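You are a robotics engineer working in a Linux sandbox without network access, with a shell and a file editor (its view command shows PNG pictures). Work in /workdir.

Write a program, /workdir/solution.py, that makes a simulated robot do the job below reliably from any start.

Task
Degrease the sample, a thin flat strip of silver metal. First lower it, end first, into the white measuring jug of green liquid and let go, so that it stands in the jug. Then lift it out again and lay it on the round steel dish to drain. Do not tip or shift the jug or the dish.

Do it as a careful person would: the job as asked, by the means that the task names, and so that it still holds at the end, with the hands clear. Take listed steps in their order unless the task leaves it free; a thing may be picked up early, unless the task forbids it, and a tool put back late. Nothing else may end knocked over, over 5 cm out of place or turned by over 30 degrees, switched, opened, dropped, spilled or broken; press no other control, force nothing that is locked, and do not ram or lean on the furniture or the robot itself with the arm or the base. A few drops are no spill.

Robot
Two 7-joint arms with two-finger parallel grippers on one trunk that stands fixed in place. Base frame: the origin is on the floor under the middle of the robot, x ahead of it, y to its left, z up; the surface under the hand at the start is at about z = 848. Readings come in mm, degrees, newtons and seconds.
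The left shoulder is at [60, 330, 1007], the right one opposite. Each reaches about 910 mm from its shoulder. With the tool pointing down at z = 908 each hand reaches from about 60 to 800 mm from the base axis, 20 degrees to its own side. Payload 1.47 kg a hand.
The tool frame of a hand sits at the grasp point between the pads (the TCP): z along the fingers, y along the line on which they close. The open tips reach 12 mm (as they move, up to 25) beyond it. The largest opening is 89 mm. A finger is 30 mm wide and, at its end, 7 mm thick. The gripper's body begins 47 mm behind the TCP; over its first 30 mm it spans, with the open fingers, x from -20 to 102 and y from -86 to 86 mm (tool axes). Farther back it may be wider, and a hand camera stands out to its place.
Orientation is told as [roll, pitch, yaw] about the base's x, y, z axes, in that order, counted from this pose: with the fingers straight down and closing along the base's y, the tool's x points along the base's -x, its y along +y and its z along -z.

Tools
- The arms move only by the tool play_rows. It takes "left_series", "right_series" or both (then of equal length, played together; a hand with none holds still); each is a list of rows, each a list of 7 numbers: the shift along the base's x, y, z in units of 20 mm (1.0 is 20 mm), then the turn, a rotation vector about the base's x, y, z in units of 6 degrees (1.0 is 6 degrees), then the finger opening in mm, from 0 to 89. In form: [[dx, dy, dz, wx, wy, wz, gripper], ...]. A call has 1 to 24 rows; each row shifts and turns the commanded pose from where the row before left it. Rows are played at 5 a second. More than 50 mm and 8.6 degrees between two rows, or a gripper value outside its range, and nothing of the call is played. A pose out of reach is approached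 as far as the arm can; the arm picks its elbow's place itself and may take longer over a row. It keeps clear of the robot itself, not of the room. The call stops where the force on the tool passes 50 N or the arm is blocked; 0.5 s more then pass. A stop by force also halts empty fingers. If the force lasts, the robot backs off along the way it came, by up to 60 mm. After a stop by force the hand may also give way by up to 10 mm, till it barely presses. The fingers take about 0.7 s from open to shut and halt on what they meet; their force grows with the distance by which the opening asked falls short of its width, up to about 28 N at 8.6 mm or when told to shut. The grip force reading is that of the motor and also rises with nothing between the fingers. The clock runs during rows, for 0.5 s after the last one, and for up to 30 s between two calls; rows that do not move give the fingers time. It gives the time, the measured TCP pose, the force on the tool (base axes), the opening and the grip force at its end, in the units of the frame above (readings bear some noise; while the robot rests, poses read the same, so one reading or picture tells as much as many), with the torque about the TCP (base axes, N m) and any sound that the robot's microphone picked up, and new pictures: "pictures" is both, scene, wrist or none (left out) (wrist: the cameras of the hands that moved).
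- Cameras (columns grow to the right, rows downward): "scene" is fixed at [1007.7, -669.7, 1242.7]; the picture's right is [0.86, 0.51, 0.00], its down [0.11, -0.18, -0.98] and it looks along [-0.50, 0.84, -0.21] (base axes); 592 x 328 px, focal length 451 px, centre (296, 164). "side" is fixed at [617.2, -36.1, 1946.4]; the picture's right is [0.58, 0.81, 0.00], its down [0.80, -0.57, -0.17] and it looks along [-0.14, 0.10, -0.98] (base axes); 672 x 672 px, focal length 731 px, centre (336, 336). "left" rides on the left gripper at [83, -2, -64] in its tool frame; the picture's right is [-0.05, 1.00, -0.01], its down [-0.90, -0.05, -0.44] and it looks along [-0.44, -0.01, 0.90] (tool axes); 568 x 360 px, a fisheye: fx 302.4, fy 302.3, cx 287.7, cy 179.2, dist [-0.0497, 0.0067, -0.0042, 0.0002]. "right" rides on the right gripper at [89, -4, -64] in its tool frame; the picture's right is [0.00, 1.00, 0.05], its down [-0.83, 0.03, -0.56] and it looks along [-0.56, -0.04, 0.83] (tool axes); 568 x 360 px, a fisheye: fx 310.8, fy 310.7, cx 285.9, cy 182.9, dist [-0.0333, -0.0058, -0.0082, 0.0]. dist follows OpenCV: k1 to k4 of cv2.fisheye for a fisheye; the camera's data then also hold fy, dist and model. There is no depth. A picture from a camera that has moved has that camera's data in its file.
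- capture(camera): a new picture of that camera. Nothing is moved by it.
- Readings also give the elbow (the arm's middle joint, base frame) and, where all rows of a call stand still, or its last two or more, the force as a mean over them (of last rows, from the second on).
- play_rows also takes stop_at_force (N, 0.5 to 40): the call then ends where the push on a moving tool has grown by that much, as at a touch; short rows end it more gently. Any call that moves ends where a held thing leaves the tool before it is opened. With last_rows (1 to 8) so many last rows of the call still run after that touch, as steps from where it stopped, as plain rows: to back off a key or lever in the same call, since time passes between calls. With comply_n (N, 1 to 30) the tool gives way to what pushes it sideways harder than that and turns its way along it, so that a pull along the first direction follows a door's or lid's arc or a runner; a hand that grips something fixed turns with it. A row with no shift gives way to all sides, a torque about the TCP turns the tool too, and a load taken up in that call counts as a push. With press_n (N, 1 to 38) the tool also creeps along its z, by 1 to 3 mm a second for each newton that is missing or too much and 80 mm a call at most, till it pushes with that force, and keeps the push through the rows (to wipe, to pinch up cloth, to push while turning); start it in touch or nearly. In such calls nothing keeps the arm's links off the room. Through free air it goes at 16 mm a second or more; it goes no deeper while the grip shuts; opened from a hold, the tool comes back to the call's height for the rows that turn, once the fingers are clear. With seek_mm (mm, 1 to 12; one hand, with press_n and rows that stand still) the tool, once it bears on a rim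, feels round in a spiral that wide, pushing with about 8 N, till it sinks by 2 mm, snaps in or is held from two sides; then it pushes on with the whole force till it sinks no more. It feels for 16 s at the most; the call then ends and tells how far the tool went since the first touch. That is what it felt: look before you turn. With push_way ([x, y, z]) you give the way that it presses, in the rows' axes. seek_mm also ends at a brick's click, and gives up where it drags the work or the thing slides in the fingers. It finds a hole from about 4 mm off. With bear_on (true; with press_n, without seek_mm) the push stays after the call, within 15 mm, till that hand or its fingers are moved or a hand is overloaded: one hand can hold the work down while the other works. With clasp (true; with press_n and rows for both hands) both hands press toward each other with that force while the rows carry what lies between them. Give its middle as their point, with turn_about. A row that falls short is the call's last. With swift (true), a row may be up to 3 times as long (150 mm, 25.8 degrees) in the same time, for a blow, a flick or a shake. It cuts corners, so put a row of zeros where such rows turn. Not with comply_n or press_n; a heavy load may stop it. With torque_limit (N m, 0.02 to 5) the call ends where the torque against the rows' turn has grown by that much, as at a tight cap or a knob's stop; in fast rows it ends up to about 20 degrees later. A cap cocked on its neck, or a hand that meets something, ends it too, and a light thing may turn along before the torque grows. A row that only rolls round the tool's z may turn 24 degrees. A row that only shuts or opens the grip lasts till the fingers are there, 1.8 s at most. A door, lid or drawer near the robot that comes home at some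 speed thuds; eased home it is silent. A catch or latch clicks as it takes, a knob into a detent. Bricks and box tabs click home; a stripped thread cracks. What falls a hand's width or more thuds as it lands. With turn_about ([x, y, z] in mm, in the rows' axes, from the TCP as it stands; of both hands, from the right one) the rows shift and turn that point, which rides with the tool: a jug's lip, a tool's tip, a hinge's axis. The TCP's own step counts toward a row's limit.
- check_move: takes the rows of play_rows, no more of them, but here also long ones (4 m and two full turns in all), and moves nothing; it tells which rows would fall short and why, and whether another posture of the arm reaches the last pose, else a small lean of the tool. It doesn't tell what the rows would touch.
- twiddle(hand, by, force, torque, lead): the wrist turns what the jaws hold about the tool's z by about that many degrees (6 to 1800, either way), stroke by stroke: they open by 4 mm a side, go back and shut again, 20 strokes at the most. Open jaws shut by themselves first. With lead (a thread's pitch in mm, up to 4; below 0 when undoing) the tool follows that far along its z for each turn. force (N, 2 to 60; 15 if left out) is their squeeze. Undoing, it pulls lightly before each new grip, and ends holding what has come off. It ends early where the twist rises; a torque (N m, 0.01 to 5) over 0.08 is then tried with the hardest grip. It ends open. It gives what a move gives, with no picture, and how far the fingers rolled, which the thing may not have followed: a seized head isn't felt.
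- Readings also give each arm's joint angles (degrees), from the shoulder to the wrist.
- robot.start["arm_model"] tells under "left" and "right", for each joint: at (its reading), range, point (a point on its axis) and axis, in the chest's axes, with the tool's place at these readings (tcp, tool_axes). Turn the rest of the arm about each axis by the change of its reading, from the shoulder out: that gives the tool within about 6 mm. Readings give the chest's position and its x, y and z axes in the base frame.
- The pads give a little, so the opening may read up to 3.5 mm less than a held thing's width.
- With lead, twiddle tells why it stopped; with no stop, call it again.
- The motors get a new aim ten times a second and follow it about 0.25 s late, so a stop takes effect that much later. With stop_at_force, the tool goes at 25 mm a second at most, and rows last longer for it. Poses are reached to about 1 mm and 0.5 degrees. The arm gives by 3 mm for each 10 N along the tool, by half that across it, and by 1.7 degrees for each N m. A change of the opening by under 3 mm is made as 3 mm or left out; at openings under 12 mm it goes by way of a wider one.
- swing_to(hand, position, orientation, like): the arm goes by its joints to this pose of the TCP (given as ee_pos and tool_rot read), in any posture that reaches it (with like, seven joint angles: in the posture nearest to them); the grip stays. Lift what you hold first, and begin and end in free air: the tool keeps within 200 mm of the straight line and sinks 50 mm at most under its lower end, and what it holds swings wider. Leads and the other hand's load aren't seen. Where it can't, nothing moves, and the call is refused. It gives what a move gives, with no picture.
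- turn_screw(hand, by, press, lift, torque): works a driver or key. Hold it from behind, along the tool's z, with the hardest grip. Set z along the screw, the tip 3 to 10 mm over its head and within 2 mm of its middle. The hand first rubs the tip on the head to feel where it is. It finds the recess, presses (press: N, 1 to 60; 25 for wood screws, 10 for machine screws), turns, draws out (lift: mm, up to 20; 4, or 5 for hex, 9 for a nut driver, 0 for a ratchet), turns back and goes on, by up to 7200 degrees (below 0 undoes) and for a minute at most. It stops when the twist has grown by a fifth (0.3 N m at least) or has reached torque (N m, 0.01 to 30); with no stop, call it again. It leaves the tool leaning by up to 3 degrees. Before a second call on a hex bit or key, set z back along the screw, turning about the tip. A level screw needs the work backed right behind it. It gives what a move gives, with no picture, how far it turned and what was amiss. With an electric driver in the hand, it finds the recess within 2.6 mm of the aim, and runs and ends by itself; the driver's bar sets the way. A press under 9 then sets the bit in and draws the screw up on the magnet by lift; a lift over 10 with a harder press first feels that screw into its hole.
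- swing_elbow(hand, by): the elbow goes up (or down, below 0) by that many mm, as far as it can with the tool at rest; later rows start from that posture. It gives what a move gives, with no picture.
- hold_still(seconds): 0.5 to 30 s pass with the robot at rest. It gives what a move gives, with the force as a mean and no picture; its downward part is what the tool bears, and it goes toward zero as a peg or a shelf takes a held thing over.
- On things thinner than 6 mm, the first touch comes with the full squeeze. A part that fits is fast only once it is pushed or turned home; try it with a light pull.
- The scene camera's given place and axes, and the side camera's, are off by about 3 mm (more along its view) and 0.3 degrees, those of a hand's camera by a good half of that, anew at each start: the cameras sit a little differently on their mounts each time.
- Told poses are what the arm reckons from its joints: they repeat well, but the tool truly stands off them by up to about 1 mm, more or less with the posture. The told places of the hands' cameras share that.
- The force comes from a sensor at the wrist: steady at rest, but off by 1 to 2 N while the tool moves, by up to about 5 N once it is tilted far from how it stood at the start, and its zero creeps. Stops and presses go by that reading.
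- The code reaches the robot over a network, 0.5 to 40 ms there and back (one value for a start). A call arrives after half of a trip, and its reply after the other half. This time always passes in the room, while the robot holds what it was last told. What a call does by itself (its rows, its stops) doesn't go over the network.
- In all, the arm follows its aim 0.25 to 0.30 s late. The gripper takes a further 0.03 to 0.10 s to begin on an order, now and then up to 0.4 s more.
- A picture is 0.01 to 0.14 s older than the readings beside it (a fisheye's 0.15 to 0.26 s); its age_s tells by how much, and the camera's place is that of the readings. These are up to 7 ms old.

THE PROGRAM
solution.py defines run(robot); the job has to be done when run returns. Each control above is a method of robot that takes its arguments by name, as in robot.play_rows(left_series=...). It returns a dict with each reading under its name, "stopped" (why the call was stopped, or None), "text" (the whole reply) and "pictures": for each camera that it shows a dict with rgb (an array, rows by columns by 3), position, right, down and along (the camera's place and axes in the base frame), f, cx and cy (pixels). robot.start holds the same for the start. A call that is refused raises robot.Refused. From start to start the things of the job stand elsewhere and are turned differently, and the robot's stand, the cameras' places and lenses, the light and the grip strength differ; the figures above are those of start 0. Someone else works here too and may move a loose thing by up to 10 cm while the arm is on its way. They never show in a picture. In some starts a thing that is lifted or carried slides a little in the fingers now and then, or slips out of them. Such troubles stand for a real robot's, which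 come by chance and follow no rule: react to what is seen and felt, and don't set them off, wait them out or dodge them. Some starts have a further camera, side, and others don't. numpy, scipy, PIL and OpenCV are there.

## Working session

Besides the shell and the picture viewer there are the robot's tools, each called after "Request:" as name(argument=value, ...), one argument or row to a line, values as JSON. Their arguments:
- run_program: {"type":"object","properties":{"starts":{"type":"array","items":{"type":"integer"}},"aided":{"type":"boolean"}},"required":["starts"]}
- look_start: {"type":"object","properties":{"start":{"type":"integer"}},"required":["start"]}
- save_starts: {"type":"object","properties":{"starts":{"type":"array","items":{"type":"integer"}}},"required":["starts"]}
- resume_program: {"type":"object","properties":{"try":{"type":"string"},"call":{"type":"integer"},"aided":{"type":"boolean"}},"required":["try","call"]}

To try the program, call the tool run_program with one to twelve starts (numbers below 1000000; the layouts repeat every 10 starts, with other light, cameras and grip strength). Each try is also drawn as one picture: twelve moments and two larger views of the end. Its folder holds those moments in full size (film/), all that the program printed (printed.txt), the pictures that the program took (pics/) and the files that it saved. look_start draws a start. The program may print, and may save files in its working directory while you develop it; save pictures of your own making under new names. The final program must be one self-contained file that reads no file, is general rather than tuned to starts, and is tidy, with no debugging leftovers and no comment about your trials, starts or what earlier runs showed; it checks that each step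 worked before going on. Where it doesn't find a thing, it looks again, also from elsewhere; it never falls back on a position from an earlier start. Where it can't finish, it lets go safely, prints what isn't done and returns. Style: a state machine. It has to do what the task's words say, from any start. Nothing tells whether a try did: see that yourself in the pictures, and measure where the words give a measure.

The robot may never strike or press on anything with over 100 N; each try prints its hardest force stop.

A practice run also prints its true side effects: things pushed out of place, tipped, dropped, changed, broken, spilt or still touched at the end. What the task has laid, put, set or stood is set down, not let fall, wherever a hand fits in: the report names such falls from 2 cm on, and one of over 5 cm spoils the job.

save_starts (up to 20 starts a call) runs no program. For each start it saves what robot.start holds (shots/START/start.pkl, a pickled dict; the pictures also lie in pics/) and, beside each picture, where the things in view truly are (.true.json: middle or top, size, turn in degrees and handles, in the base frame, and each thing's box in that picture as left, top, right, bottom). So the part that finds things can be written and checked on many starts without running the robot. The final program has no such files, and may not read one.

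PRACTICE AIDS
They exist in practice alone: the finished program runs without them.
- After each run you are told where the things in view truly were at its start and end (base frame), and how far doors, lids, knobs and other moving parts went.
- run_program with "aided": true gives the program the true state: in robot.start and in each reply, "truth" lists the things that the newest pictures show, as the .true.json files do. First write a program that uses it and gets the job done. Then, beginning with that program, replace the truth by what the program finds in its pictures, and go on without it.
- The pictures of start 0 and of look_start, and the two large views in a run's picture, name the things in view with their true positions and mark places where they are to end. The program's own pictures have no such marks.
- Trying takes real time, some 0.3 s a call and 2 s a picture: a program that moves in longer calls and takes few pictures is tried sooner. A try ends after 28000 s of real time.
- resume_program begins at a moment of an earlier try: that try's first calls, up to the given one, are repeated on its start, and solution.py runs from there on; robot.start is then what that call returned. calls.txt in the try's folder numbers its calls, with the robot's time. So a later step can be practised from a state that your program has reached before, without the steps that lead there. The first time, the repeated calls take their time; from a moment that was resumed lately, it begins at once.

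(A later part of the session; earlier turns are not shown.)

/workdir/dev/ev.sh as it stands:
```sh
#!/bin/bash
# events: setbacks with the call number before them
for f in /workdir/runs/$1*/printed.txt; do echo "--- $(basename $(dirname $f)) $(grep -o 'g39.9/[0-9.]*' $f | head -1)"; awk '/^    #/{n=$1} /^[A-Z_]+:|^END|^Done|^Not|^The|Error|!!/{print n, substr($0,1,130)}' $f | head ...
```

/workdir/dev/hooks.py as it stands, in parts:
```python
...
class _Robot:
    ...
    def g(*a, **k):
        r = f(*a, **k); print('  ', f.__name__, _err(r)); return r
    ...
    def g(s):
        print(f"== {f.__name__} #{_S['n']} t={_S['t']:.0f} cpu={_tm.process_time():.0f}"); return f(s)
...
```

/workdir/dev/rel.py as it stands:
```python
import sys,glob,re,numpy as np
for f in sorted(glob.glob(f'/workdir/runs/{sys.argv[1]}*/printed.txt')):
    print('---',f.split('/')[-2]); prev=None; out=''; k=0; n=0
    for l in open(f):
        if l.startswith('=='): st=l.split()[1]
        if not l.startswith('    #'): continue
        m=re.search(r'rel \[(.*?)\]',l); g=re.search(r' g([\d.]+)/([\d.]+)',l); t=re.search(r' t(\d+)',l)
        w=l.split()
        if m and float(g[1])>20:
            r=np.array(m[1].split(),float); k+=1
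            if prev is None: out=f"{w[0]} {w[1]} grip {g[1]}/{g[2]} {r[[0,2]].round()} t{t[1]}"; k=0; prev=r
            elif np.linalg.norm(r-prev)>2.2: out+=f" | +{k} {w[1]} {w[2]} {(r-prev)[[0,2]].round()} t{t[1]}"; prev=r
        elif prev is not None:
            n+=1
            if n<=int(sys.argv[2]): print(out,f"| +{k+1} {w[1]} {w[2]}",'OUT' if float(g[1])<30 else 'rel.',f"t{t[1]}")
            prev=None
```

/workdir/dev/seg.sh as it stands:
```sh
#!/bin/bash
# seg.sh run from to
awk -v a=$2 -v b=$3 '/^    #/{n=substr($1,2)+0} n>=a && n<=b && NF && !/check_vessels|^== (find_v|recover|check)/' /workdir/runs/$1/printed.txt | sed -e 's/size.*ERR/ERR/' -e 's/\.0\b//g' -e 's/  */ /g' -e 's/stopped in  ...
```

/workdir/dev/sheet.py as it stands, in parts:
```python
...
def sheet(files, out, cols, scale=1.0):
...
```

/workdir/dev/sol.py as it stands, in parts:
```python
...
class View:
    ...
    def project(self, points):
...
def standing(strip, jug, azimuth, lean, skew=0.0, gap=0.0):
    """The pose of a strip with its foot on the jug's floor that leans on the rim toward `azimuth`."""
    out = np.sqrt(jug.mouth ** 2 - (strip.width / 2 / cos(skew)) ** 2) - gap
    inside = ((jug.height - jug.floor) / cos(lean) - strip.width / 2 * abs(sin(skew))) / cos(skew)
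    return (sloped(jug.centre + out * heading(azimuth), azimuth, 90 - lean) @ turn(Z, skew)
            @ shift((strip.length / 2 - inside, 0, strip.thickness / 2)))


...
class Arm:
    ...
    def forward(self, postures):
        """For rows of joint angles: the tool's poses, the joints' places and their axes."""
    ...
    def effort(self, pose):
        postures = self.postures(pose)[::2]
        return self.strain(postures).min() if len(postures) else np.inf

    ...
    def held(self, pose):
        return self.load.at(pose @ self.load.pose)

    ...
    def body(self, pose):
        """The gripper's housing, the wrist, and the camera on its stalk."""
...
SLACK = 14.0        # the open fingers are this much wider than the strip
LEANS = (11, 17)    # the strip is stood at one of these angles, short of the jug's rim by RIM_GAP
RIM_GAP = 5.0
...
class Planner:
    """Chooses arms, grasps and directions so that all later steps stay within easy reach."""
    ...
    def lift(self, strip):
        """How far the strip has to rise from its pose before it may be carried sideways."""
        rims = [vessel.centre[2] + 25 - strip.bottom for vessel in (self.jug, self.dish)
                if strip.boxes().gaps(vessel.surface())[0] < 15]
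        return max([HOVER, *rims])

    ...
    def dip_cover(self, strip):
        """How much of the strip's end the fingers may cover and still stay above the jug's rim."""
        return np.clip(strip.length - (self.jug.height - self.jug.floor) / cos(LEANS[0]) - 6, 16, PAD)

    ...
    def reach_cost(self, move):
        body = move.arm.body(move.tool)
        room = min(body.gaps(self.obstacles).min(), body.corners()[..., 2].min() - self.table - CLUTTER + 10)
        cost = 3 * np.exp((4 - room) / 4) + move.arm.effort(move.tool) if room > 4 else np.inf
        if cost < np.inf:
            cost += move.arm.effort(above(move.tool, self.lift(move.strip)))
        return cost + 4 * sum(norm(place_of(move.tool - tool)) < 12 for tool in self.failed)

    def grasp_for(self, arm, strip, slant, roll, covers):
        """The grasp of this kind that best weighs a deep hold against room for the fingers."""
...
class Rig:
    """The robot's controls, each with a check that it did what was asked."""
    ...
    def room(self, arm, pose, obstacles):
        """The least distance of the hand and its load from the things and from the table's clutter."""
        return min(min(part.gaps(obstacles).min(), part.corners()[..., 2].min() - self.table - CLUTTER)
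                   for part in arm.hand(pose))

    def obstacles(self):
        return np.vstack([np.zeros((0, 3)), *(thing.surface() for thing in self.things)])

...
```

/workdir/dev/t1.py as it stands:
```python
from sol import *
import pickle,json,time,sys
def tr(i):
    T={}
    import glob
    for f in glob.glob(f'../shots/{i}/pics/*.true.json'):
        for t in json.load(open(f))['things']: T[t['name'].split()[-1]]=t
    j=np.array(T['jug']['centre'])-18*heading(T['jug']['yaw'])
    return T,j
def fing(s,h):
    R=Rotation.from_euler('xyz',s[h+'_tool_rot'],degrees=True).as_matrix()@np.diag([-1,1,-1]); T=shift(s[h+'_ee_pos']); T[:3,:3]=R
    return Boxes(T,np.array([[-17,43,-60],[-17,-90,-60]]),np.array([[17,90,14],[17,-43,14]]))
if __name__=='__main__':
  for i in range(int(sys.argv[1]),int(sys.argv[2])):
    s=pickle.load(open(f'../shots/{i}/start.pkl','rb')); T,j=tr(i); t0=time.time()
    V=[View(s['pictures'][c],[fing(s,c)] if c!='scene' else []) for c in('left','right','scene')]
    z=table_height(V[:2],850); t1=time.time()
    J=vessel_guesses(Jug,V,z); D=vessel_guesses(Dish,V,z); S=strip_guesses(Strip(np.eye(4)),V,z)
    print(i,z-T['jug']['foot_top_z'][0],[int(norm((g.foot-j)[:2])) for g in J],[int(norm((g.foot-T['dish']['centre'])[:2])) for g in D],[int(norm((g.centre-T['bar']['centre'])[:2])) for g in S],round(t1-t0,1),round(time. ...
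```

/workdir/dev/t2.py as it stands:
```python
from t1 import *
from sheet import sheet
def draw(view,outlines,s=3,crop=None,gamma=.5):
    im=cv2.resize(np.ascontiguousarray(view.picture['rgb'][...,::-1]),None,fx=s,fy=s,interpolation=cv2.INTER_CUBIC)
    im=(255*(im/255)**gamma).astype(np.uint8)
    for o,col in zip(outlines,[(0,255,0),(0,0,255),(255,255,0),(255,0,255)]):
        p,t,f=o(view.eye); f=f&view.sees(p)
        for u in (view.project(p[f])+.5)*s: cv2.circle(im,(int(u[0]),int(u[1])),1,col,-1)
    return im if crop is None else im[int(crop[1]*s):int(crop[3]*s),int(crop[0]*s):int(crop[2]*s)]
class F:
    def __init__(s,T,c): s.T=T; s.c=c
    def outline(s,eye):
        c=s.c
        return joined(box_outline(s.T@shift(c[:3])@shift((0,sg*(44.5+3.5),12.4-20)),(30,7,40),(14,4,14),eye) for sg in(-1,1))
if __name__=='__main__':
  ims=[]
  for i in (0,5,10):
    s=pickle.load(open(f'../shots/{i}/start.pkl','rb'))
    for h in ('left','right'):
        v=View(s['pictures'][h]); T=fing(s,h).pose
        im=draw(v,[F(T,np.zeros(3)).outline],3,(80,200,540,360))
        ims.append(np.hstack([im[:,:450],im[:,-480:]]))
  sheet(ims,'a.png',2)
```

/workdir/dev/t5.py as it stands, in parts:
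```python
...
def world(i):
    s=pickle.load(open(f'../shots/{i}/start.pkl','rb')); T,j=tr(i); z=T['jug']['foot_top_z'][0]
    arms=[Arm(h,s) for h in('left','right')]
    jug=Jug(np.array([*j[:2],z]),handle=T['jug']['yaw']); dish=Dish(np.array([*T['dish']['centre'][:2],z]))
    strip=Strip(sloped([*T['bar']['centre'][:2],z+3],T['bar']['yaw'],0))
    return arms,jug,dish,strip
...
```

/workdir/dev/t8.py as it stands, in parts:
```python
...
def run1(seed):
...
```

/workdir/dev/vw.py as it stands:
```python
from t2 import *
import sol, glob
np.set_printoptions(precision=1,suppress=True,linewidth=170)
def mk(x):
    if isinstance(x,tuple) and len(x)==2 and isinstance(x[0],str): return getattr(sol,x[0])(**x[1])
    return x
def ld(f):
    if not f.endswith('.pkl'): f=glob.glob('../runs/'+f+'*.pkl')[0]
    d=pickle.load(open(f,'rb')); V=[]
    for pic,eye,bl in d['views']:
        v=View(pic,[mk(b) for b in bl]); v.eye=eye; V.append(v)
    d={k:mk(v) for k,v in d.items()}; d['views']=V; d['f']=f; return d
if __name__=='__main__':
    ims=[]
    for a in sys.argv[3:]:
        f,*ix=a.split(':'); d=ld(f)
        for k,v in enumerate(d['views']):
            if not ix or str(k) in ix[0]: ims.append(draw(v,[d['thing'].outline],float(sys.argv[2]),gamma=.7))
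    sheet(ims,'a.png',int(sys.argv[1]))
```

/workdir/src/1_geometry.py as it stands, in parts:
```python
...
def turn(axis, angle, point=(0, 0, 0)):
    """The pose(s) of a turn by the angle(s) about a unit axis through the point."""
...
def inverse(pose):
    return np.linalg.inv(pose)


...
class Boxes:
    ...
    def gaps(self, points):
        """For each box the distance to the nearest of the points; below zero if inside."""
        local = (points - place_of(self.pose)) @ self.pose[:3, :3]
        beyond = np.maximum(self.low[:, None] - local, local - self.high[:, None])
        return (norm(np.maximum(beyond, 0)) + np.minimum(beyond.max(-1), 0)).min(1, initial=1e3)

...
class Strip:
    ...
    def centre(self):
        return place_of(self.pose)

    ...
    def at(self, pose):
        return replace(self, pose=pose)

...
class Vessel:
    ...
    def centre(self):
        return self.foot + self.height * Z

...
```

```bash
cd /workdir && bash dev/ev.sh 010 16 | sed -e 's/the strip has //; s/the strip is //; s/\.0//g' | cut -c1-90 | awk '/^---/{printf "\n%s:", $2; next}{printf " %s;", $0}'; echo; for s in 136 141 147; do grep -h "PLAN" runs/010_start$s/printed.txt | awk '{printf "%s %s %s s%s r%s |", $2,substr($3,1,1),$5,$7,$9}'; echo; done
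```

```text
010_start130: #118 Done: stood in the jug and now lies on the dish.; #118 END 118 calls 169.3 s cpu 36;
010_start133: #39 TAKE: slipped out of the fingers; #132 Done: stood in the jug and now lies on the dish.; #132 END 132 calls 182.3 s cpu 34;
010_start134: #30 TAKE: no longer where it was; #125 Done: stood in the jug and now lies on the dish.; #125 END 125 calls 168.5 s cpu 34;
010_start135: #117 Done: stood in the jug and now lies on the dish.; #117 END 117 calls 170.6 s cpu 35;
010_start136: #33 TAKE: no longer where it was; #113 LAY: slid in the fingers; #132 DIP: slid in the fingers; #188 LAY: slid in the fingers; #207 DIP: slid in the fingers; #263 LAY: slid in the fingers; #322 LAY: slid in the fingers; #381 LAY: slid in the fingers; #431 TAKE: slipped out of the fingers; #447 TAKE: no longer where it was; #466 TAKE: no longer where it was; #485 TAKE: no longer where it was; #504 TAKE: no longer where it was; #523 TAKE: no longer where it was; #542 TAKE: no longer where it was; #561 TAKE: no longer where it was;
010_start138: #33 TAKE: no longer where it was; #47 TAKE: no hand can take the strip where it is; #58 TAKE: no hand can take the strip where it is; #69 TAKE: no hand can take the strip where it is; #80 TAKE: no hand can take the strip where it is; #91 TAKE: no hand can take the strip where it is; #102 TAKE: no hand can take the strip where it is; #113 TAKE: no hand can take the strip where it is; #124 TAKE: no hand can take the strip where it is; #135 TAKE: no hand can take the strip where it is; #146 TAKE: no hand can take the strip where it is; #157 TAKE: no hand can take the strip where it is; #168 TAKE: no hand can take the strip where it is; #179 TAKE: no hand can take the strip where it is; #190 TAKE: no hand can take the strip where it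 is; #201 TAKE: no hand can take the strip where it is;
010_start139: #36 TAKE: no longer where it was; #107    !! moved jug [614, 33, 901] -> [616, 31, 901]; #108 TAKE: slipped out of the fingers; #168 TAKE: slipped out of the fingers; #257 Done: stood in the jug and now lies on the dish.; #257 END 257 calls 351.4 s cpu 63;
010_start141: #84    !! moved jug [614, -153, 906] -> [620, -160, 906]; #85 TAKE: slipped out of the fingers; #86 RECOVER: the jug is no longer where it was; #119 TAKE: no longer where it was; #137 TAKE: no longer where it was; #155 TAKE: no longer where it was; #286 Done: stood in the jug and now lies on the dish.; #286 END 286 calls 383 s cpu 77;
010_start142: #29 TAKE: no longer where it was; #125 Done: stood in the jug and now lies on the dish.; #125 END 125 calls 172.9 s cpu 38;
010_start147: #32 TAKE: no longer where it was; #144 TAKE: slipped out of the fingers; #160 TAKE: no longer where it was; #177 TAKE: no longer where it was; #249 LAY: slid in the fingers; #464 Done: stood in the jug and now lies on the dish.; #464 END 464 calls 680.4 s cpu 174;
take l 6.7 s-0 r180 |take l 7.0 s-0 r180 |dip l 5.2 s4 r180 |take r 4.0 s60 r0 |lay r 1.4 s59 r0 |lay r inf s93 r0 |dip r 5.4 s93 r0 |lay r inf s99 r0 |dip r 5.0 s99 r0 |take r 4.9 s60 r0 |lay r 1.2 s61 r0 |lay r inf s98 r0 |dip r 5.3 s98 r0 |lay r inf s105 r0 |dip r 5.0 s105 r0 |take r 4.9 s60 r0 |lay r 1.2 s61 r0 |lay r inf s102 r0 |dip r 5.3 s102 r0 |take r 4.8 s60 r0 |lay r 1.2 s63 r0 |dip r 5.4 s97 r0 |take r 5.1 s60 r0 |lay r 1.1 s60 r0 |lay r inf s100 r0 |dip r 5.3 s100 r0 |take r 5.6 s60 r0 |take r 7.6 s60 r180 |take r 7.8 s60 r180 |take r 7.8 s60 r180 |take r 7.6 s60 r180 |take r 7.6 s60 r180 |take r 7.8 s60 r180 |take r 7.6 s60 r180 |take r 7.6 s60 r180 |
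take l 7.0 s-0 r180 |dip l 5.9 s-0 r180 |take r 6.5 s60 r0 |take r 8.1 s60 r180 |take r 8.0 s60 r180 |take r 7.7 s60 r180 |take r 7.6 s60 r180 |dip r 4.1 s64 r180 |take l 3.2 s20 r180 |dip l 4.2 s16 r180 |take l 3.2 s30 r180 |lay l 1.4 s27 r180 |
take l 8.4 s-0 r180 |take l 8.5 s-0 r180 |dip l 6.6 s1 r180 |take r 5.8 s60 r0 |dip r 7.1 s67 r0 |take r 5.6 s60 r0 |take r 8.8 s60 r180 |take r 9.2 s60 r180 |take r 8.8 s60 r180 |dip r 5.0 s62 r180 |take r 5.3 s60 r0 |lay r 1.6 s60 r0 |lay r inf s97 r0 |dip r 7.3 s97 r0 |take l 7.3 s-0 r180 |dip l 5.3 s6 r180 |take l 7.4 s-0 r180 |lay l 4.3 s3 r180 |
```

```bash
cd /workdir && bash dev/seg.sh 010_start136 92 113; echo; bash dev/seg.sh 010_start141 70 86; echo;  bash dev/seg.sh 010_start139 100 108; python dev/rel.py 010 3 | cut -c1-170
```

```text
 #92 133s swing l [340.1 368. 1215.4] F[-0.4 -0.3 -2.1] g53.6/0 dq 15 bar [654, -231, 922] y-45 t78 
 #93 134s play_ r [335.9 -374.9 1213.9] F[0. 0.5 0.5] g54/0.1 bar [654, -231, 922] y-45 t78 
 #94 137s swing r [494.4 -304.1 1131.1] F[0. 0.3 0.3] g54/0.1 dq 0 bar [654, -231, 922] y-45 t78 
 #95 138s swing r [653.5 -232.2 1046.5] F[-1.1 -0.8 -0.2] g54/0 dq 1 bar [654, -231, 922] y-45 t78 
 #96 142s play_ r [654. -230.4 1018.4] F[-1.1 -0.7 -0.1] g54/0.1 bar [654, -231, 922] y-45 t78 
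 SEE approach v17 sup 0.74 [0.74] strip [655.2 -231.6 921.9] az -53 tilt 79.5 ERR [1.2 -0.6 -0.1] (yaw -45 tilt 78)
 #99 145s play_ r [653.2 -230.5 994.3] F[-1.1 -0.8 -0.1] g54/0 bar [654, -231, 922] y-45 t78 
 SEE approach v18 sup 0.77 [0.77] strip [655.3 -231.6 922.7] az -55.5 tilt 79.5 ERR [1.3 -0.6 0.7] (yaw -45 tilt 78)
 #102 148s play_ r [654.6 -231.6 985.8] F[-0.9 -0.7 -0.1] g54/0.1 bar [654, -231, 922] y-45 t78 
 #103 150s play_ r [654.7 -231.5 985.8] F[-0.7 -0.6 -0.1] g40/26.3 bar [654, -231, 922] y-46 t78 rel [22.2 -0.5 59.8] 
 #104 151s play_ r [653.9 -232.2 996.9] F[-0.8 -0.8 -2.7] g40/25.9 bar [654, -232, 933] y-46 t78 rel [21.4 -0.1 60.2] 
 #105 154s play_ r [655.5 -230.4 1118.3] F[-0.7 -0.6 -2.9] g40/25.8 bar [656, -230, 1054] y-46 t78 rel [21.4 0.3 60.6] 
 SEE measure_hold v19 sup 0.91 [0.85, 0.88, 0.99, 0] strip [658. -232.2 1054.8] az -46.4 tilt 78.1 ERR [2. -2.2 0.8] (yaw -46 tilt 78)
== lay #110 t=155 cpu=33
 PLAN lay right cost 1.4 slant 59 roll 0 g [61.7 0. 15.9] az -150 rise 16.9 tool [796.1 -42.3 919.6]
 #111 160s swing r [702.1 -177.6 1097.7] F[-0.7 -0.1 -2.5] g40/25.6 dq 1 bar [718, -158, 1039] y-112 t66 rel [21.6 -1.5 60.1] 
 #112 161s swing r [747.4 -115.4 1069.4] F[-0.3 0.1 -2.3] g40/25.7 dq 1 bar [780, -88, 1019] y-135 t48 rel [16.2 -2.5 63.9] 
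 #113 163s swing r [796.6 -41.9 1040.3] F[-0.5 0.2 -2.6] g40/25.6 dq 0 bar [830, -20, 985] y-150 t52 rel [-6.9 -2.1 67.8] 
 SEE measure_hold v22 sup 0.89 [0.85, 0.93, 0.92, 0.89] strip [831.1 -22.1 982.1] az -149.9 tilt 51.3 ERR [1.1 -2.1 -2.9] (yaw -150 tilt 52)
LAY: the strip has slid in the fingers
 SEE measure_hold v27 sup 0.89 [0.85, 0.92, 0.91, 0.92] strip [831.1 -22.1 982. ] az -149.9 tilt 51.3 ERR [1.1 -2.1 -3. ] (yaw -150 tilt 52)
== lay #128 t=169 cpu=39
 PLAN lay right cost inf slant 93 roll 0 g [70.7 0. 5.3] az 0 rise 17.4 tool [933.1 -8.7 913.2]
== dip #128 t=169 cpu=39
 PLAN dip right cost 5.4 slant 93 roll 0 g [70.7 0. 5.3] az -90 rise 79 tool [634.6 -246.2 992.9]

 #71 106s swing l [466.7 131.1 1142.1] F[0.2 -0.5 0.6] g53.8/0.1 dq 0 bar [606, -172, 921] y122 t68 
 #72 108s swing l [335.7 370.1 1215.7] F[0.4 -0.6 0.6] g53.8/0.1 dq 13 bar [606, -172, 921] y122 t68 
 #73 109s play_ r [336.8 -374.3 1221.1] F[0.2 0.1 -0.3] g54.1/0.1 bar [606, -172, 921] y122 t68 
 #74 110s swing r [474.7 -276.6 1136.2] F[0.4 0.1 0. ] g54.1/0.1 dq 0 bar [606, -172, 921] y122 t68 
 #75 112s swing r [612.2 -178.3 1050.5] F[0. 0.2 -0.1] g54.1/0.1 dq 1 bar [606, -172, 921] y122 t68 
 #76 114s play_ r [611.9 -179.9 1021.4] F[0.3 -0.1 0.1] g54.1/0 bar [606, -172, 921] y122 t68 
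 SEE approach v13 sup 0.85 [0.85] strip [606.7 -172.5 922.4] az -61.5 tilt 69.7 ERR [0.7 -0.5 1.4] (yaw 122 tilt 68)
 #79 118s play_ r [612.2 -179.6 998. ] F[0. 0. 0.1] g54.1/0 bar [606, -172, 921] y122 t68 
 SEE approach v14 sup 0.82 [0.82] strip [606.7 -173. 923.5] az -54.5 tilt 69.7 ERR [0.7 -1. 2.5] (yaw 122 tilt 68)
 #82 121s play_ r [612. -178.7 988.5] F[0.1 0. 0.3] g54.1/0.1 bar [606, -172, 921] y122 t68 
 #83 122s play_ r [611.9 -178.5 988.6] F[0.3 0.1 0.2] g40/27.4 bar [607, -171, 921] y123 t68 rel [20.4 -0.4 65.1] 
 #84 124s play_ r [611.7 -178.8 1000.4] F[0.1 0.1 -2. ] g40/28.3 bar [607, -171, 933] y123 t68 rel [20.7 -0.1 64.8] 
 !! moved jug [614, -153, 906] -> [620, -160, 906]
 #85 125s play_ r [611.5 -178.4 1050.6] F[-0.2 0.1 0.2] g0/18.6 bar [612, -181, 922] y122 t70 rel [19.9 -2.1 127.1] STOP
TAKE: the strip has slipped out of the fingers
 #86 126s play_ r [611.4 -178.3 1050.4] F[0. 0.4 -0.1] g53.8/0 bar [612, -181, 922] y122 t70 
RECOVER: the jug is no longer where it was

 #102 152s play_ l [619.2 27.1 992.5] F[-0.3 0.2 -0.2] g53.6/0.2 bar [622, 26, 919] y-28 t78 
 SEE approach v18 sup 0.62 [0.62] strip [620.5 26.7 913.7] az -27.2 tilt 78.8 ERR [-1.5 0.7 -5.3] (yaw -28 tilt 78)
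 #105 155s play_ l [619.4 27.2 983.7] F[-0.2 0.7 -0.2] g53.6/0.1 bar [622, 26, 919] y-28 t78 
 #106 156s play_ l [619.4 27.1 983.7] F[-0.4 0.9 0. ] g40/28.1 bar [622, 26, 919] y-29 t78 rel [-28.7 0.1 58.1] 
 #107 158s play_ l [619.4 27. 994.7] F[-0.6 0.4 -2.3] g40/28 bar [623, 27, 922] y-34 t79 rel [-32.3 -1.2 65.2] 
 !! moved jug [614, 33, 901] -> [616, 31, 901]
 #108 159s play_ l [619.7 27.2 1036.6] F[-0.3 0.5 -0.3] g0/22.5 bar [627, 28, 920] y-30 t80 rel [-51.1 -3.3 105. ] STOP
TAKE: the strip has slipped out of the fingers
--- 010_start130
#43 66s grip 40.0/28.6 [-60.  22.] t0 | +13 98s play_ rel. t77
#84 122s grip 40.0/28.2 [-28.  59.] t77 | +11 152s play_ rel. t13
--- 010_start133
#37 55s grip 40.0/20.4 [-58.  22.] t0 | +2 58s play_ OUT t0
#64 86s grip 40.0/20.1 [-60.  21.] t0 | +10 115s play_ rel. t76
#103 141s grip 40.0/19.6 [-60.  19.] t76 | +10 170s play_ rel. t13
--- 010_start134
#55 74s grip 40.0/28.2 [-58.  22.] t0 | +5 85s swing [-0.  3.] t77 | +7 95s play_ [-4.  4.] t74 | +10 101s play_ rel. t71
#94 126s grip 40.0/28.1 [45. 52.] t71 | +4 139s swing [-2.  4.] t58 | +12 157s play_ rel. t14
--- 010_start135
#45 66s grip 40.0/27.8 [-58.  22.] t0 | +11 97s play_ rel. t71
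#85 123s grip 40.0/28.1 [45. 51.] t71 | +12 158s play_ rel. t14
--- 010_start136
#62 89s grip 40.0/25.5 [-58.  22.] t0 | +2 92s play_ [0. 4.] t4 | +11 120s play_ rel. t78
#103 150s grip 40.0/26.3 [22. 60.] t78 | +4 161s swing [-6.  4.] t48 | +5 163s swing [-23.   4.] t52 | +6 176s swing [-2. -0.] t54 | +8 179s swing [-2.  2.] t86 | +15 209
#177 235s grip 40.0/25.6 [20. 61.] t77 | +4 246s swing [-4.  2.] t55 | +5 248s swing [-20.   5.] t47 | +6 249s swing [-8. -1.] t56 | +8 263s swing [-2. -0.] t78 | +9 264s
--- 010_start138
--- 010_start139
#66 100s grip 40.0/28.4 [-59.  22.] t0 | +9 126s play_ [-5.  2.] t81 | +10 128s play_ [-3.  0.] t81 | +12 132s play_ rel. t78
#106 156s grip 40.0/28.1 [-29.  58.] t78 | +1 158s play_ [-4.  7.] t79 | +2 159s play_ OUT t80
#130 182s grip 40.3/28.3 [-18.  61.] t80 | +8 208s play_ rel. t75
--- 010_start141
#41 64s grip 40.0/27.8 [-59.  22.] t0 | +5 76s swing [0. 1.] t49 | +7 82s play_ [-1. -0.] t74 | +8 88s play_ [-3.  3.] t75 | +11 93s play_ rel. t68
#83 122s grip 40.0/27.4 [20. 65.] t68 | +2 125s play_ OUT t70
#180 228s grip 40.0/27.7 [-19.  66.] t70 | +1 230s play_ [-1.  8.] t71 | +8 254s play_ rel. t76
--- 010_start142
#55 75s grip 40.0/27.8 [-58.  22.] t0 | +7 89s swing [-1. -1.] t79 | +12 106s play_ rel. t76
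#96 131s grip 40.0/28.0 [-59.  19.] t76 | +10 160s play_ rel. t13
--- 010_start147
#60 86s grip 40.1/24.0 [-61.  21.] t0 | +10 112s play_ [-6.  2.] t82 | +13 117s play_ rel. t78
#104 148s grip 40.1/23.7 [19. 61.] t78 | +1 150s play_ [ 2. 10.] t79 | +2 153s play_ [-3.  6.] t83 | +8 176s play_ rel. t76
#142 204s grip 40.1/23.6 [18. 63.] t76 | +2 207s play_ OUT t79
```

```bash
cd /workdir && bash dev/seg.sh 010_start141 48 62; echo; bash dev/seg.sh 010_start141 117 119 | grep -v "^ #"; cd dev; OMP_NUM_THREADS=1 python vw.py 3 1 $(grep -B1 "TAKE: the strip is no longer" ../runs/010_start141/printed.txt | grep -o " v[0-9][0-9] " | head -1 | sed 's/ v/010_start141\/v/') $(grep -B1 "TAKE: the strip is no longer" ../runs/010_start147/printed.txt | grep -o " v[0-9][0-9] " | tail -1 | sed 's/ v/010_start147\/v/') 010_start138/v07:0
```

```text
 #49 73s swing l [370.6 -99.9 1053.1] F[-0.3 0.1 -2.6] g40/27.8 dq 5 bar [389, -43, 1032] y71 t0 rel [-59.7 0.3 21.4] 
 #50 74s swing l [456.2 -133.6 1070.5] F[0.3 -0.1 -2.2] g40/27.7 dq 0 bar [460, -85, 1031] y90 t24 rel [-58.8 1.5 21.9] 
 #51 76s swing l [534.6 -152.8 1086.6] F[0.1 -0.2 -2.1] g40/27.7 dq 1 bar [532, -127, 1029] y104 t49 rel [-58.9 3.6 22.5] 
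 #52 77s swing l [604.5 -164.6 1117. ] F[0.1 -0.5 -1.5] g40/28 dq 1 bar [604, -171, 1053] y133 t74 rel [-60. 4.7 22.6] 
 SEE measure_hold v09 sup 0.86 [0.92, 0.87, 0.96, 0.53] strip [608.9 -167.8 1050.8] az -45 tilt 73.3 ERR [4.9 3.2 -2.2] (yaw 133 tilt 74)
 #58 82s play_ l [605.3 -164.1 1116.7] F[0. -0.3 -1.6] g40/27.8 bar [604, -171, 1053] y133 t74 rel [-59.8 5.8 22.4] 
 #59 88s play_ l [605.4 -164.8 1022.7] F[0.4 -0.7 -1.5] g40/27.4 bar [605, -173, 955] y133 t75 rel [-63. 6.3 25.4] 
 #60 89s play_ l [605.7 -164.7 1007.1] F[0.1 -0.6 -1.5] g40/28.3 bar [606, -172, 939] y133 t75 rel [-63.4 5.1 25.4] 
 #61 92s play_ l [605.9 -164.8 991.6] F[0.2 -0.3 0.6] g40/28.3 bar [606, -173, 924] y134 t75 rel [-62.8 5.9 25.7] STOP
 #62 93s play_ l [605.8 -164.8 991.6] F[0.2 -0.5 1. ] g53.8/0 bar [606, -172, 921] y122 t68 

 SEE approach v19 sup 0.89 [0.89] strip [612.5 -183.4 931.1] az -58.4 tilt 68.9 ERR [0.5 -2.4 9.1] (yaw 122 tilt 70)
TAKE: the strip is no longer where it was
```

View /workdir/dev/a.png

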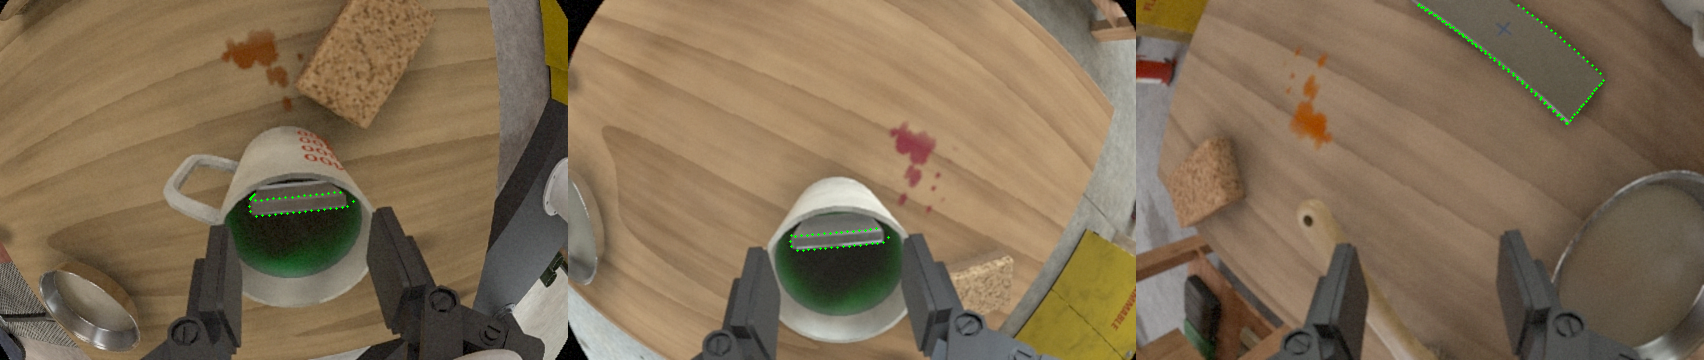

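```bash
cd /workdir/dev; cat > p1.py <<'EOF'
from vw import *
from t5 import world,desc
d=ld('010_start138/v07'); arms,_,_,_=world(8); jug,dish,s=d['jug'],d['dish'],d['thing']; print(jug,s.size,s.centre)
P=Planner(arms,jug,dish)
for end in (0,180):
  for a in arms:
    for roll in (0,180):
        m=P.grasp_for(a,s.at(s.pose@turn(Z,end)),0,roll,[P.dip_cover(s)]); print(end,a.name,roll,round(m.cost,1),P.reach_cost(m))
m=P.grasp_for(arms[0],s,0,180,[P.dip_cover(s)])
for lean in (11,17,23):
    o=''
    for az in range(-110,50,10):
        mv=replace(m,strip=s.at(standing(s,jug,az,lean,gap=5))); o+=f" {az}:{mv.arm.body(mv.tool).gaps(P.obstacles).min():.0f}/{mv.arm.effort(mv.tool):.1f}"
    print(lean,o)
EOF
OMP_NUM_THREADS=1 python p1.py; OMP_NUM_THREADS=1 python vw.py 3 1 010_start141/v09:012
```

```text
Jug(foot=array([801.9, -97.3, 860.3]), radius=np.float64(47.52442883477327), height=np.float64(108.91014941302205), wall=3.0, floor=np.float64(3.9603690695644387), taper=0.85, handle=142) [138.6  39.6   6. ] [786.8  70.5 863.3]
0 left 0 0.7 inf
0 left 180 0.7 inf
0 right 0 0.7 inf
0 right 180 0.7 inf
180 left 0 0.7 inf
180 left 180 0.7 inf
180 right 0 0.7 inf
180 right 180 0.7 inf
11  -110:7/inf -100:7/inf -90:7/inf -80:7/inf -70:7/2.6 -60:2/0.8 -50:-2/0.5 -40:-2/0.3 -30:-2/0.2 -20:-1/0.3 -10:7/0.5 0:7/0.8 10:7/2.6 20:7/inf 30:7/inf 40:7/inf
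17  -110:12/inf -100:12/inf -90:12/inf -80:12/inf -70:12/3.9 -60:7/0.9 -50:5/0.4 -40:5/0.3 -30:5/0.2 -20:6/0.3 -10:12/0.4 0:12/0.9 10:12/3.8 20:12/inf 30:12/inf 40:12/inf
23  -110:15/inf -100:15/inf -90:15/inf -80:15/inf -70:15/inf -60:14/1.3 -50:12/0.5 -40:12/0.3 -30:12/0.3 -20:13/0.3 -10:15/0.5 0:15/1.3 10:15/inf 20:15/inf 30:15/inf 40:15/inf
```

View /workdir/dev/a.png

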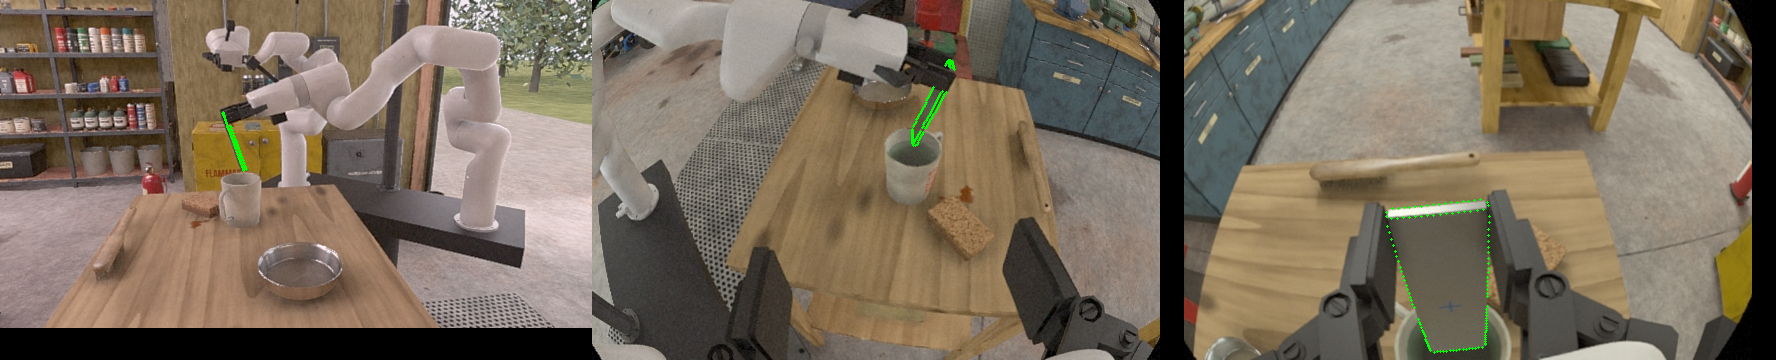

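```bash
cd /workdir/dev; cat > p2.py <<'EOF'
from vw import *
d=ld('010_start141/v09'); s=d['thing']; ims=[]
for k,z,h in((0,5,50),(1,5,50),(2,2,125)):
    v=d['views'][k]; c=v.project(s.centre); c[1]=min(c[1],360-h)
    im=draw(v,[s.outline,d['jug'].outline],z,(c[0]-h,c[1]-h,c[0]+h,c[1]+h),.7); ims.append(im)
sheet(ims,'a.png',3); print(d['truth']['bar'],s.pose, inverse(d['tool'])@s.pose)
EOF
OMP_NUM_THREADS=1 python p2.py; bash seg.sh 010_start141 38 48
```

```text
{'name': 'marked flat bar', 'centre': [604.0, -171.0, 1053.0], 'size': [140.0, 40.0, 6.0], 'yaw': 133.0, 'tilt': 74, 'foot_top_z': [984.0, 1121.0], 'c': array([ 604., -171., 1053.])} [[   0.2    0.7   -0.7  608.9]
 [  -0.2    0.7    0.7 -167.8]
 [   1.    -0.     0.3 1050.8]
 [   0.     0.     0.     1. ]] [[  1.    0.   -0.  -61.5]
 [  0.   -1.    0.    0. ]
 [ -0.   -0.   -1.   24.2]
 [  0.    0.    0.    1. ]]
 #39 62s play_ l [369.9 -100.1 873.6] F[-0.1 0. 0.5] g54.1/0.1 bar [389, -45, 854] y72 t0 STOP
 #40 62s play_ l [369.8 -100.1 875.6] F[0. 0. 0.1] g54.1/0.1 bar [389, -45, 854] y72 t0 
 #41 64s play_ l [369.9 -100.2 875.8] F[0.4 -0.6 0.1] g40/27.8 bar [388, -44, 854] y71 t0 rel [-59. 0.2 21.9] 
 #42 66s play_ l [369.6 -100.5 888. ] F[0. 0. -2.6] g40/27.5 bar [388, -44, 866] y71 t0 rel [-59.5 0. 21.8] 
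 #43 67s play_ l [370.2 -100. 937.7] F[-0.1 0.2 -3.4] g40/27.7 bar [388, -43, 916] y71 t0 rel [-59.6 0.7 22. ] 
 SEE measure_hold v06 sup 0.79 [0.68, 0.21, 0.73, 0.99] strip [388.3 -45.8 915.2] az -108 tilt 0.5 ERR [-0.7 -1.8 -1.8] (yaw 71 tilt 0)
== dip #48 t=68 cpu=24
 PLAN dip left cost 5.9 slant -0 roll 180 g [57.2 0. 23.2] az -45 rise 73 tool [605. -164.2 983.7]
```

View /workdir/dev/a.png

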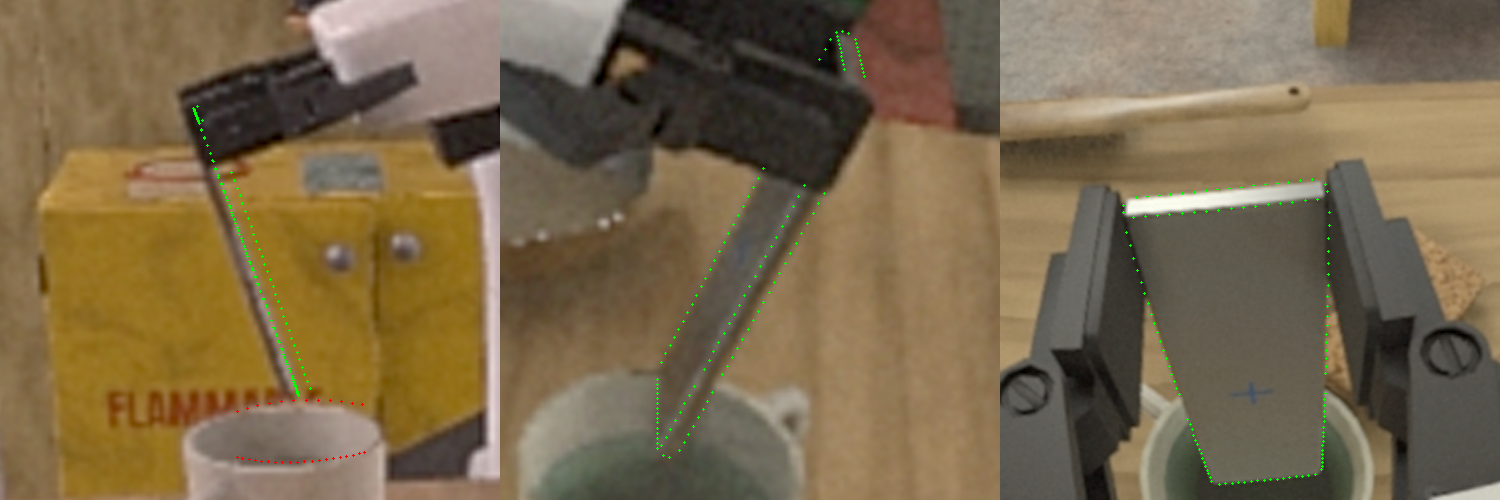

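```bash
cd /workdir/dev; cat > p2.py <<'EOF'
from vw import *
d=ld('010_start141/v09'); s=d['thing']; ims=[]
t=s.at(s.pose.copy()); t.pose[:3,3]=d['truth']['bar']['c']
for k,z,h in((1,4,62),(2,2,125),(3,4,62)):
    v=d['views'][k]; v.blockers=[]; c=v.project(s.centre); c[1]=min(c[1],v.tones.shape[0]-h)
    im=draw(v,[s.outline,d['jug'].outline,t.outline],z,(c[0]-h,c[1]-h,c[0]+h,c[1]+h),.7); ims.append(im)
sheet(ims,'a.png',3); np.set_printoptions(precision=3); print(d['tool'])
EOF
OMP_NUM_THREADS=1 python p2.py; grep -A3 -E "^ *5[28]\b" ../runs/010_start141/calls.txt | cut -c1-300 | head
```

```text
[[   0.207   -0.708    0.675  605.3  ]
 [  -0.207   -0.706   -0.677 -164.1  ]
 [   0.956    0.001   -0.292 1116.7  ]
 [   0.       0.       0.       1.   ]]
52 77.0 s swing_to
53 78.0 s hold_still
54 78.0 s capture
55 78.0 s capture
--
58 82.1 s play_rows
59 87.5 s play_rows
60 88.8 s play_rows
61 92.0 s play_rows
```

View /workdir/dev/a.png

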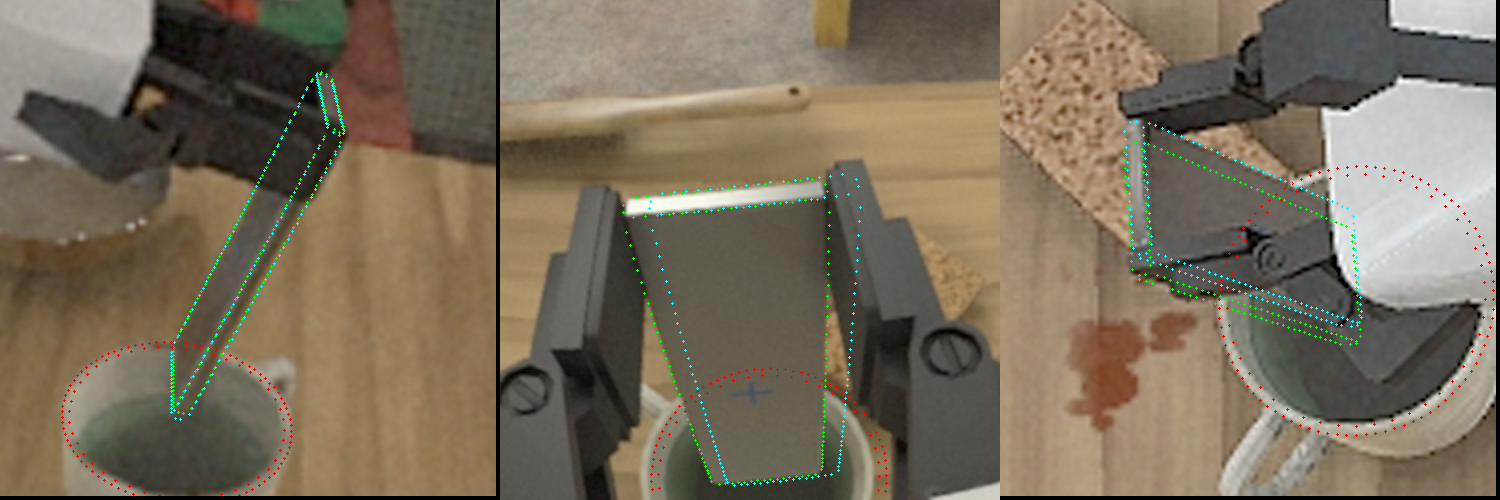

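```bash
cd /workdir; python - <<'EOF'
import glob,re,numpy as np
for f in sorted(glob.glob('runs/0*/printed.txt')):
    ys=[]
    for l in open(f):
        m=re.search(r'rel \[(.*?)\]',l); g=re.search(r' g([\d.]+)/([\d.]+)',l)
        if m and g and float(g[1])>30: ys.append(float(m[1].split()[1]))
    if ys: print(f[5:17],round(min(ys),1),round(max(ys),1),end=' | ')
EOF
echo; grep -E "^    #.* l .*rel" runs/010_start141/printed.txt | sed -e 's/F\[.*bar/bar/; s/  */ /g; s/stopped.*//' | tail -24 | cut -c1-110
```

```text
008_start22/ -1.2 0.4 | 008_start30/ -1.2 1.1 | 009_start130 -1.9 0.8 | 009_start131 -1.1 2.0 | 009_start132 -0.5 0.8 | 009_start133 -0.8 0.7 | 009_start134 -1.2 0.7 | 009_start135 0.0 1.0 | 009_start136 -2.6 0.9 | 009_start137 -0.8 0.8 | 009_start138 -0.5 1.0 | 009_start139 -0.9 1.4 | 010_start130 -0.5 0.7 | 010_start133 -0.7 0.6 | 010_start134 -0.8 0.6 | 010_start135 -0.8 0.6 | 010_start136 -3.2 0.5 | 010_start139 -1.7 0.4 | 010_start141 -2.8 6.3 | 010_start142 -1.6 0.1 | 010_start147 -0.8 1.7 | 
 #59 88s play_ l [ 605.4 -164.8 1022.7] bar [605.0, -173.0, 955.0] y133.0 t75 rel [-63. 6.3 25.4] 
 #60 89s play_ l [ 605.7 -164.7 1007.1] bar [606.0, -172.0, 939.0] y133.0 t75 rel [-63.4 5.1 25.4] 
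 #61 92s play_ l [ 605.9 -164.8 991.6] bar [606.0, -173.0, 924.0] y134.0 t75 rel [-62.8 5.9 25.7] 
 #217 281s play_ l [ 613.8 -177. 989.9] bar [616.0, -185.0, 924.0] y123.0 t77 rel [-54.7 4. 37.4] 
 #218 282s play_ l [ 613.4 -176.9 1001. ] bar [615.0, -185.0, 935.0] y126.0 t77 rel [-55. 4.2 37.2] 
 #219 285s play_ l [ 614. -176.7 1120.4] bar [617.0, -185.0, 1054.0] y124.0 t77 rel [-54.8 3.8 38.3] 
 #225 290s swing l [ 613.2 -173.7 1129.7] bar [617.0, -182.0, 1063.0] y128.0 t78 rel [-55.5 3.4 38. ] 
 #231 296s play_ l [ 614.3 -173.4 1129.7] bar [617.0, -182.0, 1064.0] y131.0 t78 rel [-54.4 4. 37.7] 
 #232 301s play_ l [ 613.2 -174.4 1035.7] bar [616.0, -183.0, 969.0] y130.0 t78 rel [-55.3 3.8 38.2] 
 #233 302s play_ l [ 613.4 -173.6 1020. ] bar [616.0, -184.0, 953.0] y134.0 t79 rel [-55. 5.3 39.4] 
 #234 308s play_ l [ 613.1 -173.8 991.4] bar [616.0, -185.0, 925.0] y135.0 t79 rel [-54.6 5.6 39.1] 
 #252 333s play_ l [ 614.7 -177.1 989.7] bar [616.0, -185.0, 925.0] y133.0 t79 rel [-47.7 4.5 44.2] 
 #253 334s play_ l [ 614.8 -176.9 1001.8] bar [616.0, -185.0, 934.0] y132.0 t80 rel [-50.2 4.7 46.1] 
 #254 337s play_ l [ 615.1 -176.8 1120.1] bar [617.0, -185.0, 1052.0] y132.0 t80 rel [-50. 4.1 46.8] 
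 #260 343s swing l [ 615. -176.4 1129.1] bar [617.0, -185.0, 1061.0] y132.0 t80 rel [-49.8 4.3 47.1] 
 #261 344s swing l [ 628.4 -132.4 1123.1] bar [647.0, -114.0, 1061.0] y71.0 t66 rel [-48.3 2.4 46.9] 
 #262 346s swing l [ 640.7 -75.9 1109.3] bar [678.0, -48.0, 1060.0] y50.0 t49 rel [-46.4 0.1 49.5] 
 #263 347s swing l [ 656.1 -2.7 1098.4] bar [707.0, 23.0, 1060.0] y34.0 t27 rel [-47.6 -0.9 49.6] 
 #264 349s swing l [ 679.4 78.4 1096.7] bar [735.0, 93.0, 1059.0] y15.0 t18 rel [-48. -0.7 49.2] 
 #265 350s swing l [ 679.4 78.4 1042.7] bar [736.0, 92.0, 1005.0] y15.0 t18 rel [-48.5 -1.4 49.6] 
 #271 355s play_ l [ 674.2 77.5 1042. ] bar [733.0, 91.0, 1008.0] y15.0 t15 rel [-49. -2.2 48.9] 
 #272 360s play_ l [674. 77.7 948.1] bar [732.0, 91.0, 914.0] y15.0 t15 rel [-48.3 -2.4 48.7] 
 #273 361s play_ l [674.3 77.7 945.1] bar [732.0, 91.0, 911.0] y15.0 t15 rel [-48. -2.4 48.6] 
 #274 366s play_ l [674.5 77.4 918.7] bar [733.0, 90.0, 886.0] y15.0 t14 rel [-48.4 -2.8 47.9] 
```

```bash
cd /workdir/dev; cat > p3.py <<'EOF'
import t8
from t8 import *
old=Rig.route
def route(s,arm,goal,end,cruise):
    p=old(s,arm,goal,end,cruise)
    if arm.load and round(cruise-s.table) in (150,240):
        steps=np.linspace([arm.joints,*p[:-1]],p,5).transpose(1,0,2).reshape(-1,7); T=arm.forward(steps)[0]
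        print(cruise-s.table,[round(s.room(arm,t,s.obstacles())) for t in T]); print(np.vstack([arm.joints,p]).round()); print([arm.held(t).centre.round() for t in T[4::5]])
    return p
Rig.route=route
print(run1(8))
EOF
OMP_NUM_THREADS=1 python p3.py
```

```text
150.0 [17, 39, 60, 81, 102, 102, 75, 49, 24, 1, 1, 1, 4, 8, 15, 15, 24, 28, 27, 26, 26, 26, 28, 32, 39, 39, 48, 23, 11, 32]
[[  14.   40.    9.   63.   -6.   77. -129.]
 [  14.   45.   12.   42.   -8.   94. -129.]
 [  22.   45.   -4.   60.   -8.   65.  -90.]
 [  30.   50.  -17.   56.  -10.   54.  -51.]
 [  38.   55.  -31.   53.  -11.   42.  -12.]
 [  46.   60.  -44.   49.  -13.   30.   27.]
 [  54.   64.  -57.   46.  -15.   19.   66.]]
[array([ 732.,  144., 1008.]), array([771., 184., 925.]), array([794., 184., 940.]), array([819., 137., 966.]), array([ 839.,   43., 1006.]), array([ 827.,  -97., 1062.])]
240.0 [17, 17, 17, 17, 17, 17, 11, 7, 3, 1, 1, 1, 4, 8, 15, 15, 24, 28, 27, 26, 26, 26, 28, 32, 39, 39, 58, 29, 38, 64, 64, 55, 47, 39, 32]
[[  14.   40.    9.   63.   -6.   77. -129.]
 [  14.   40.    9.   63.   -6.   77. -129.]
 [  22.   45.   -4.   60.   -8.   65.  -90.]
 [  30.   50.  -17.   56.  -10.   54.  -51.]
 [  38.   55.  -31.   53.  -11.   42.  -12.]
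 [  46.   60.  -44.   49.  -13.   30.   27.]
 [  50.   64.  -54.   37.  -11.   24.   60.]
 [  54.   64.  -57.   46.  -15.   19.   66.]]
[array([732., 144., 923.]), array([771., 184., 925.]), array([794., 184., 940.]), array([819., 137., 966.]), array([ 839.,   43., 1006.]), array([ 827.,  -97., 1098.]), array([ 827.,  -97., 1062.])]
8: l9
  FAIL there is no free way for the arm jug [802. -97.] 143 dish [606.  11.] strip [732. 144.] -151
 3s
```

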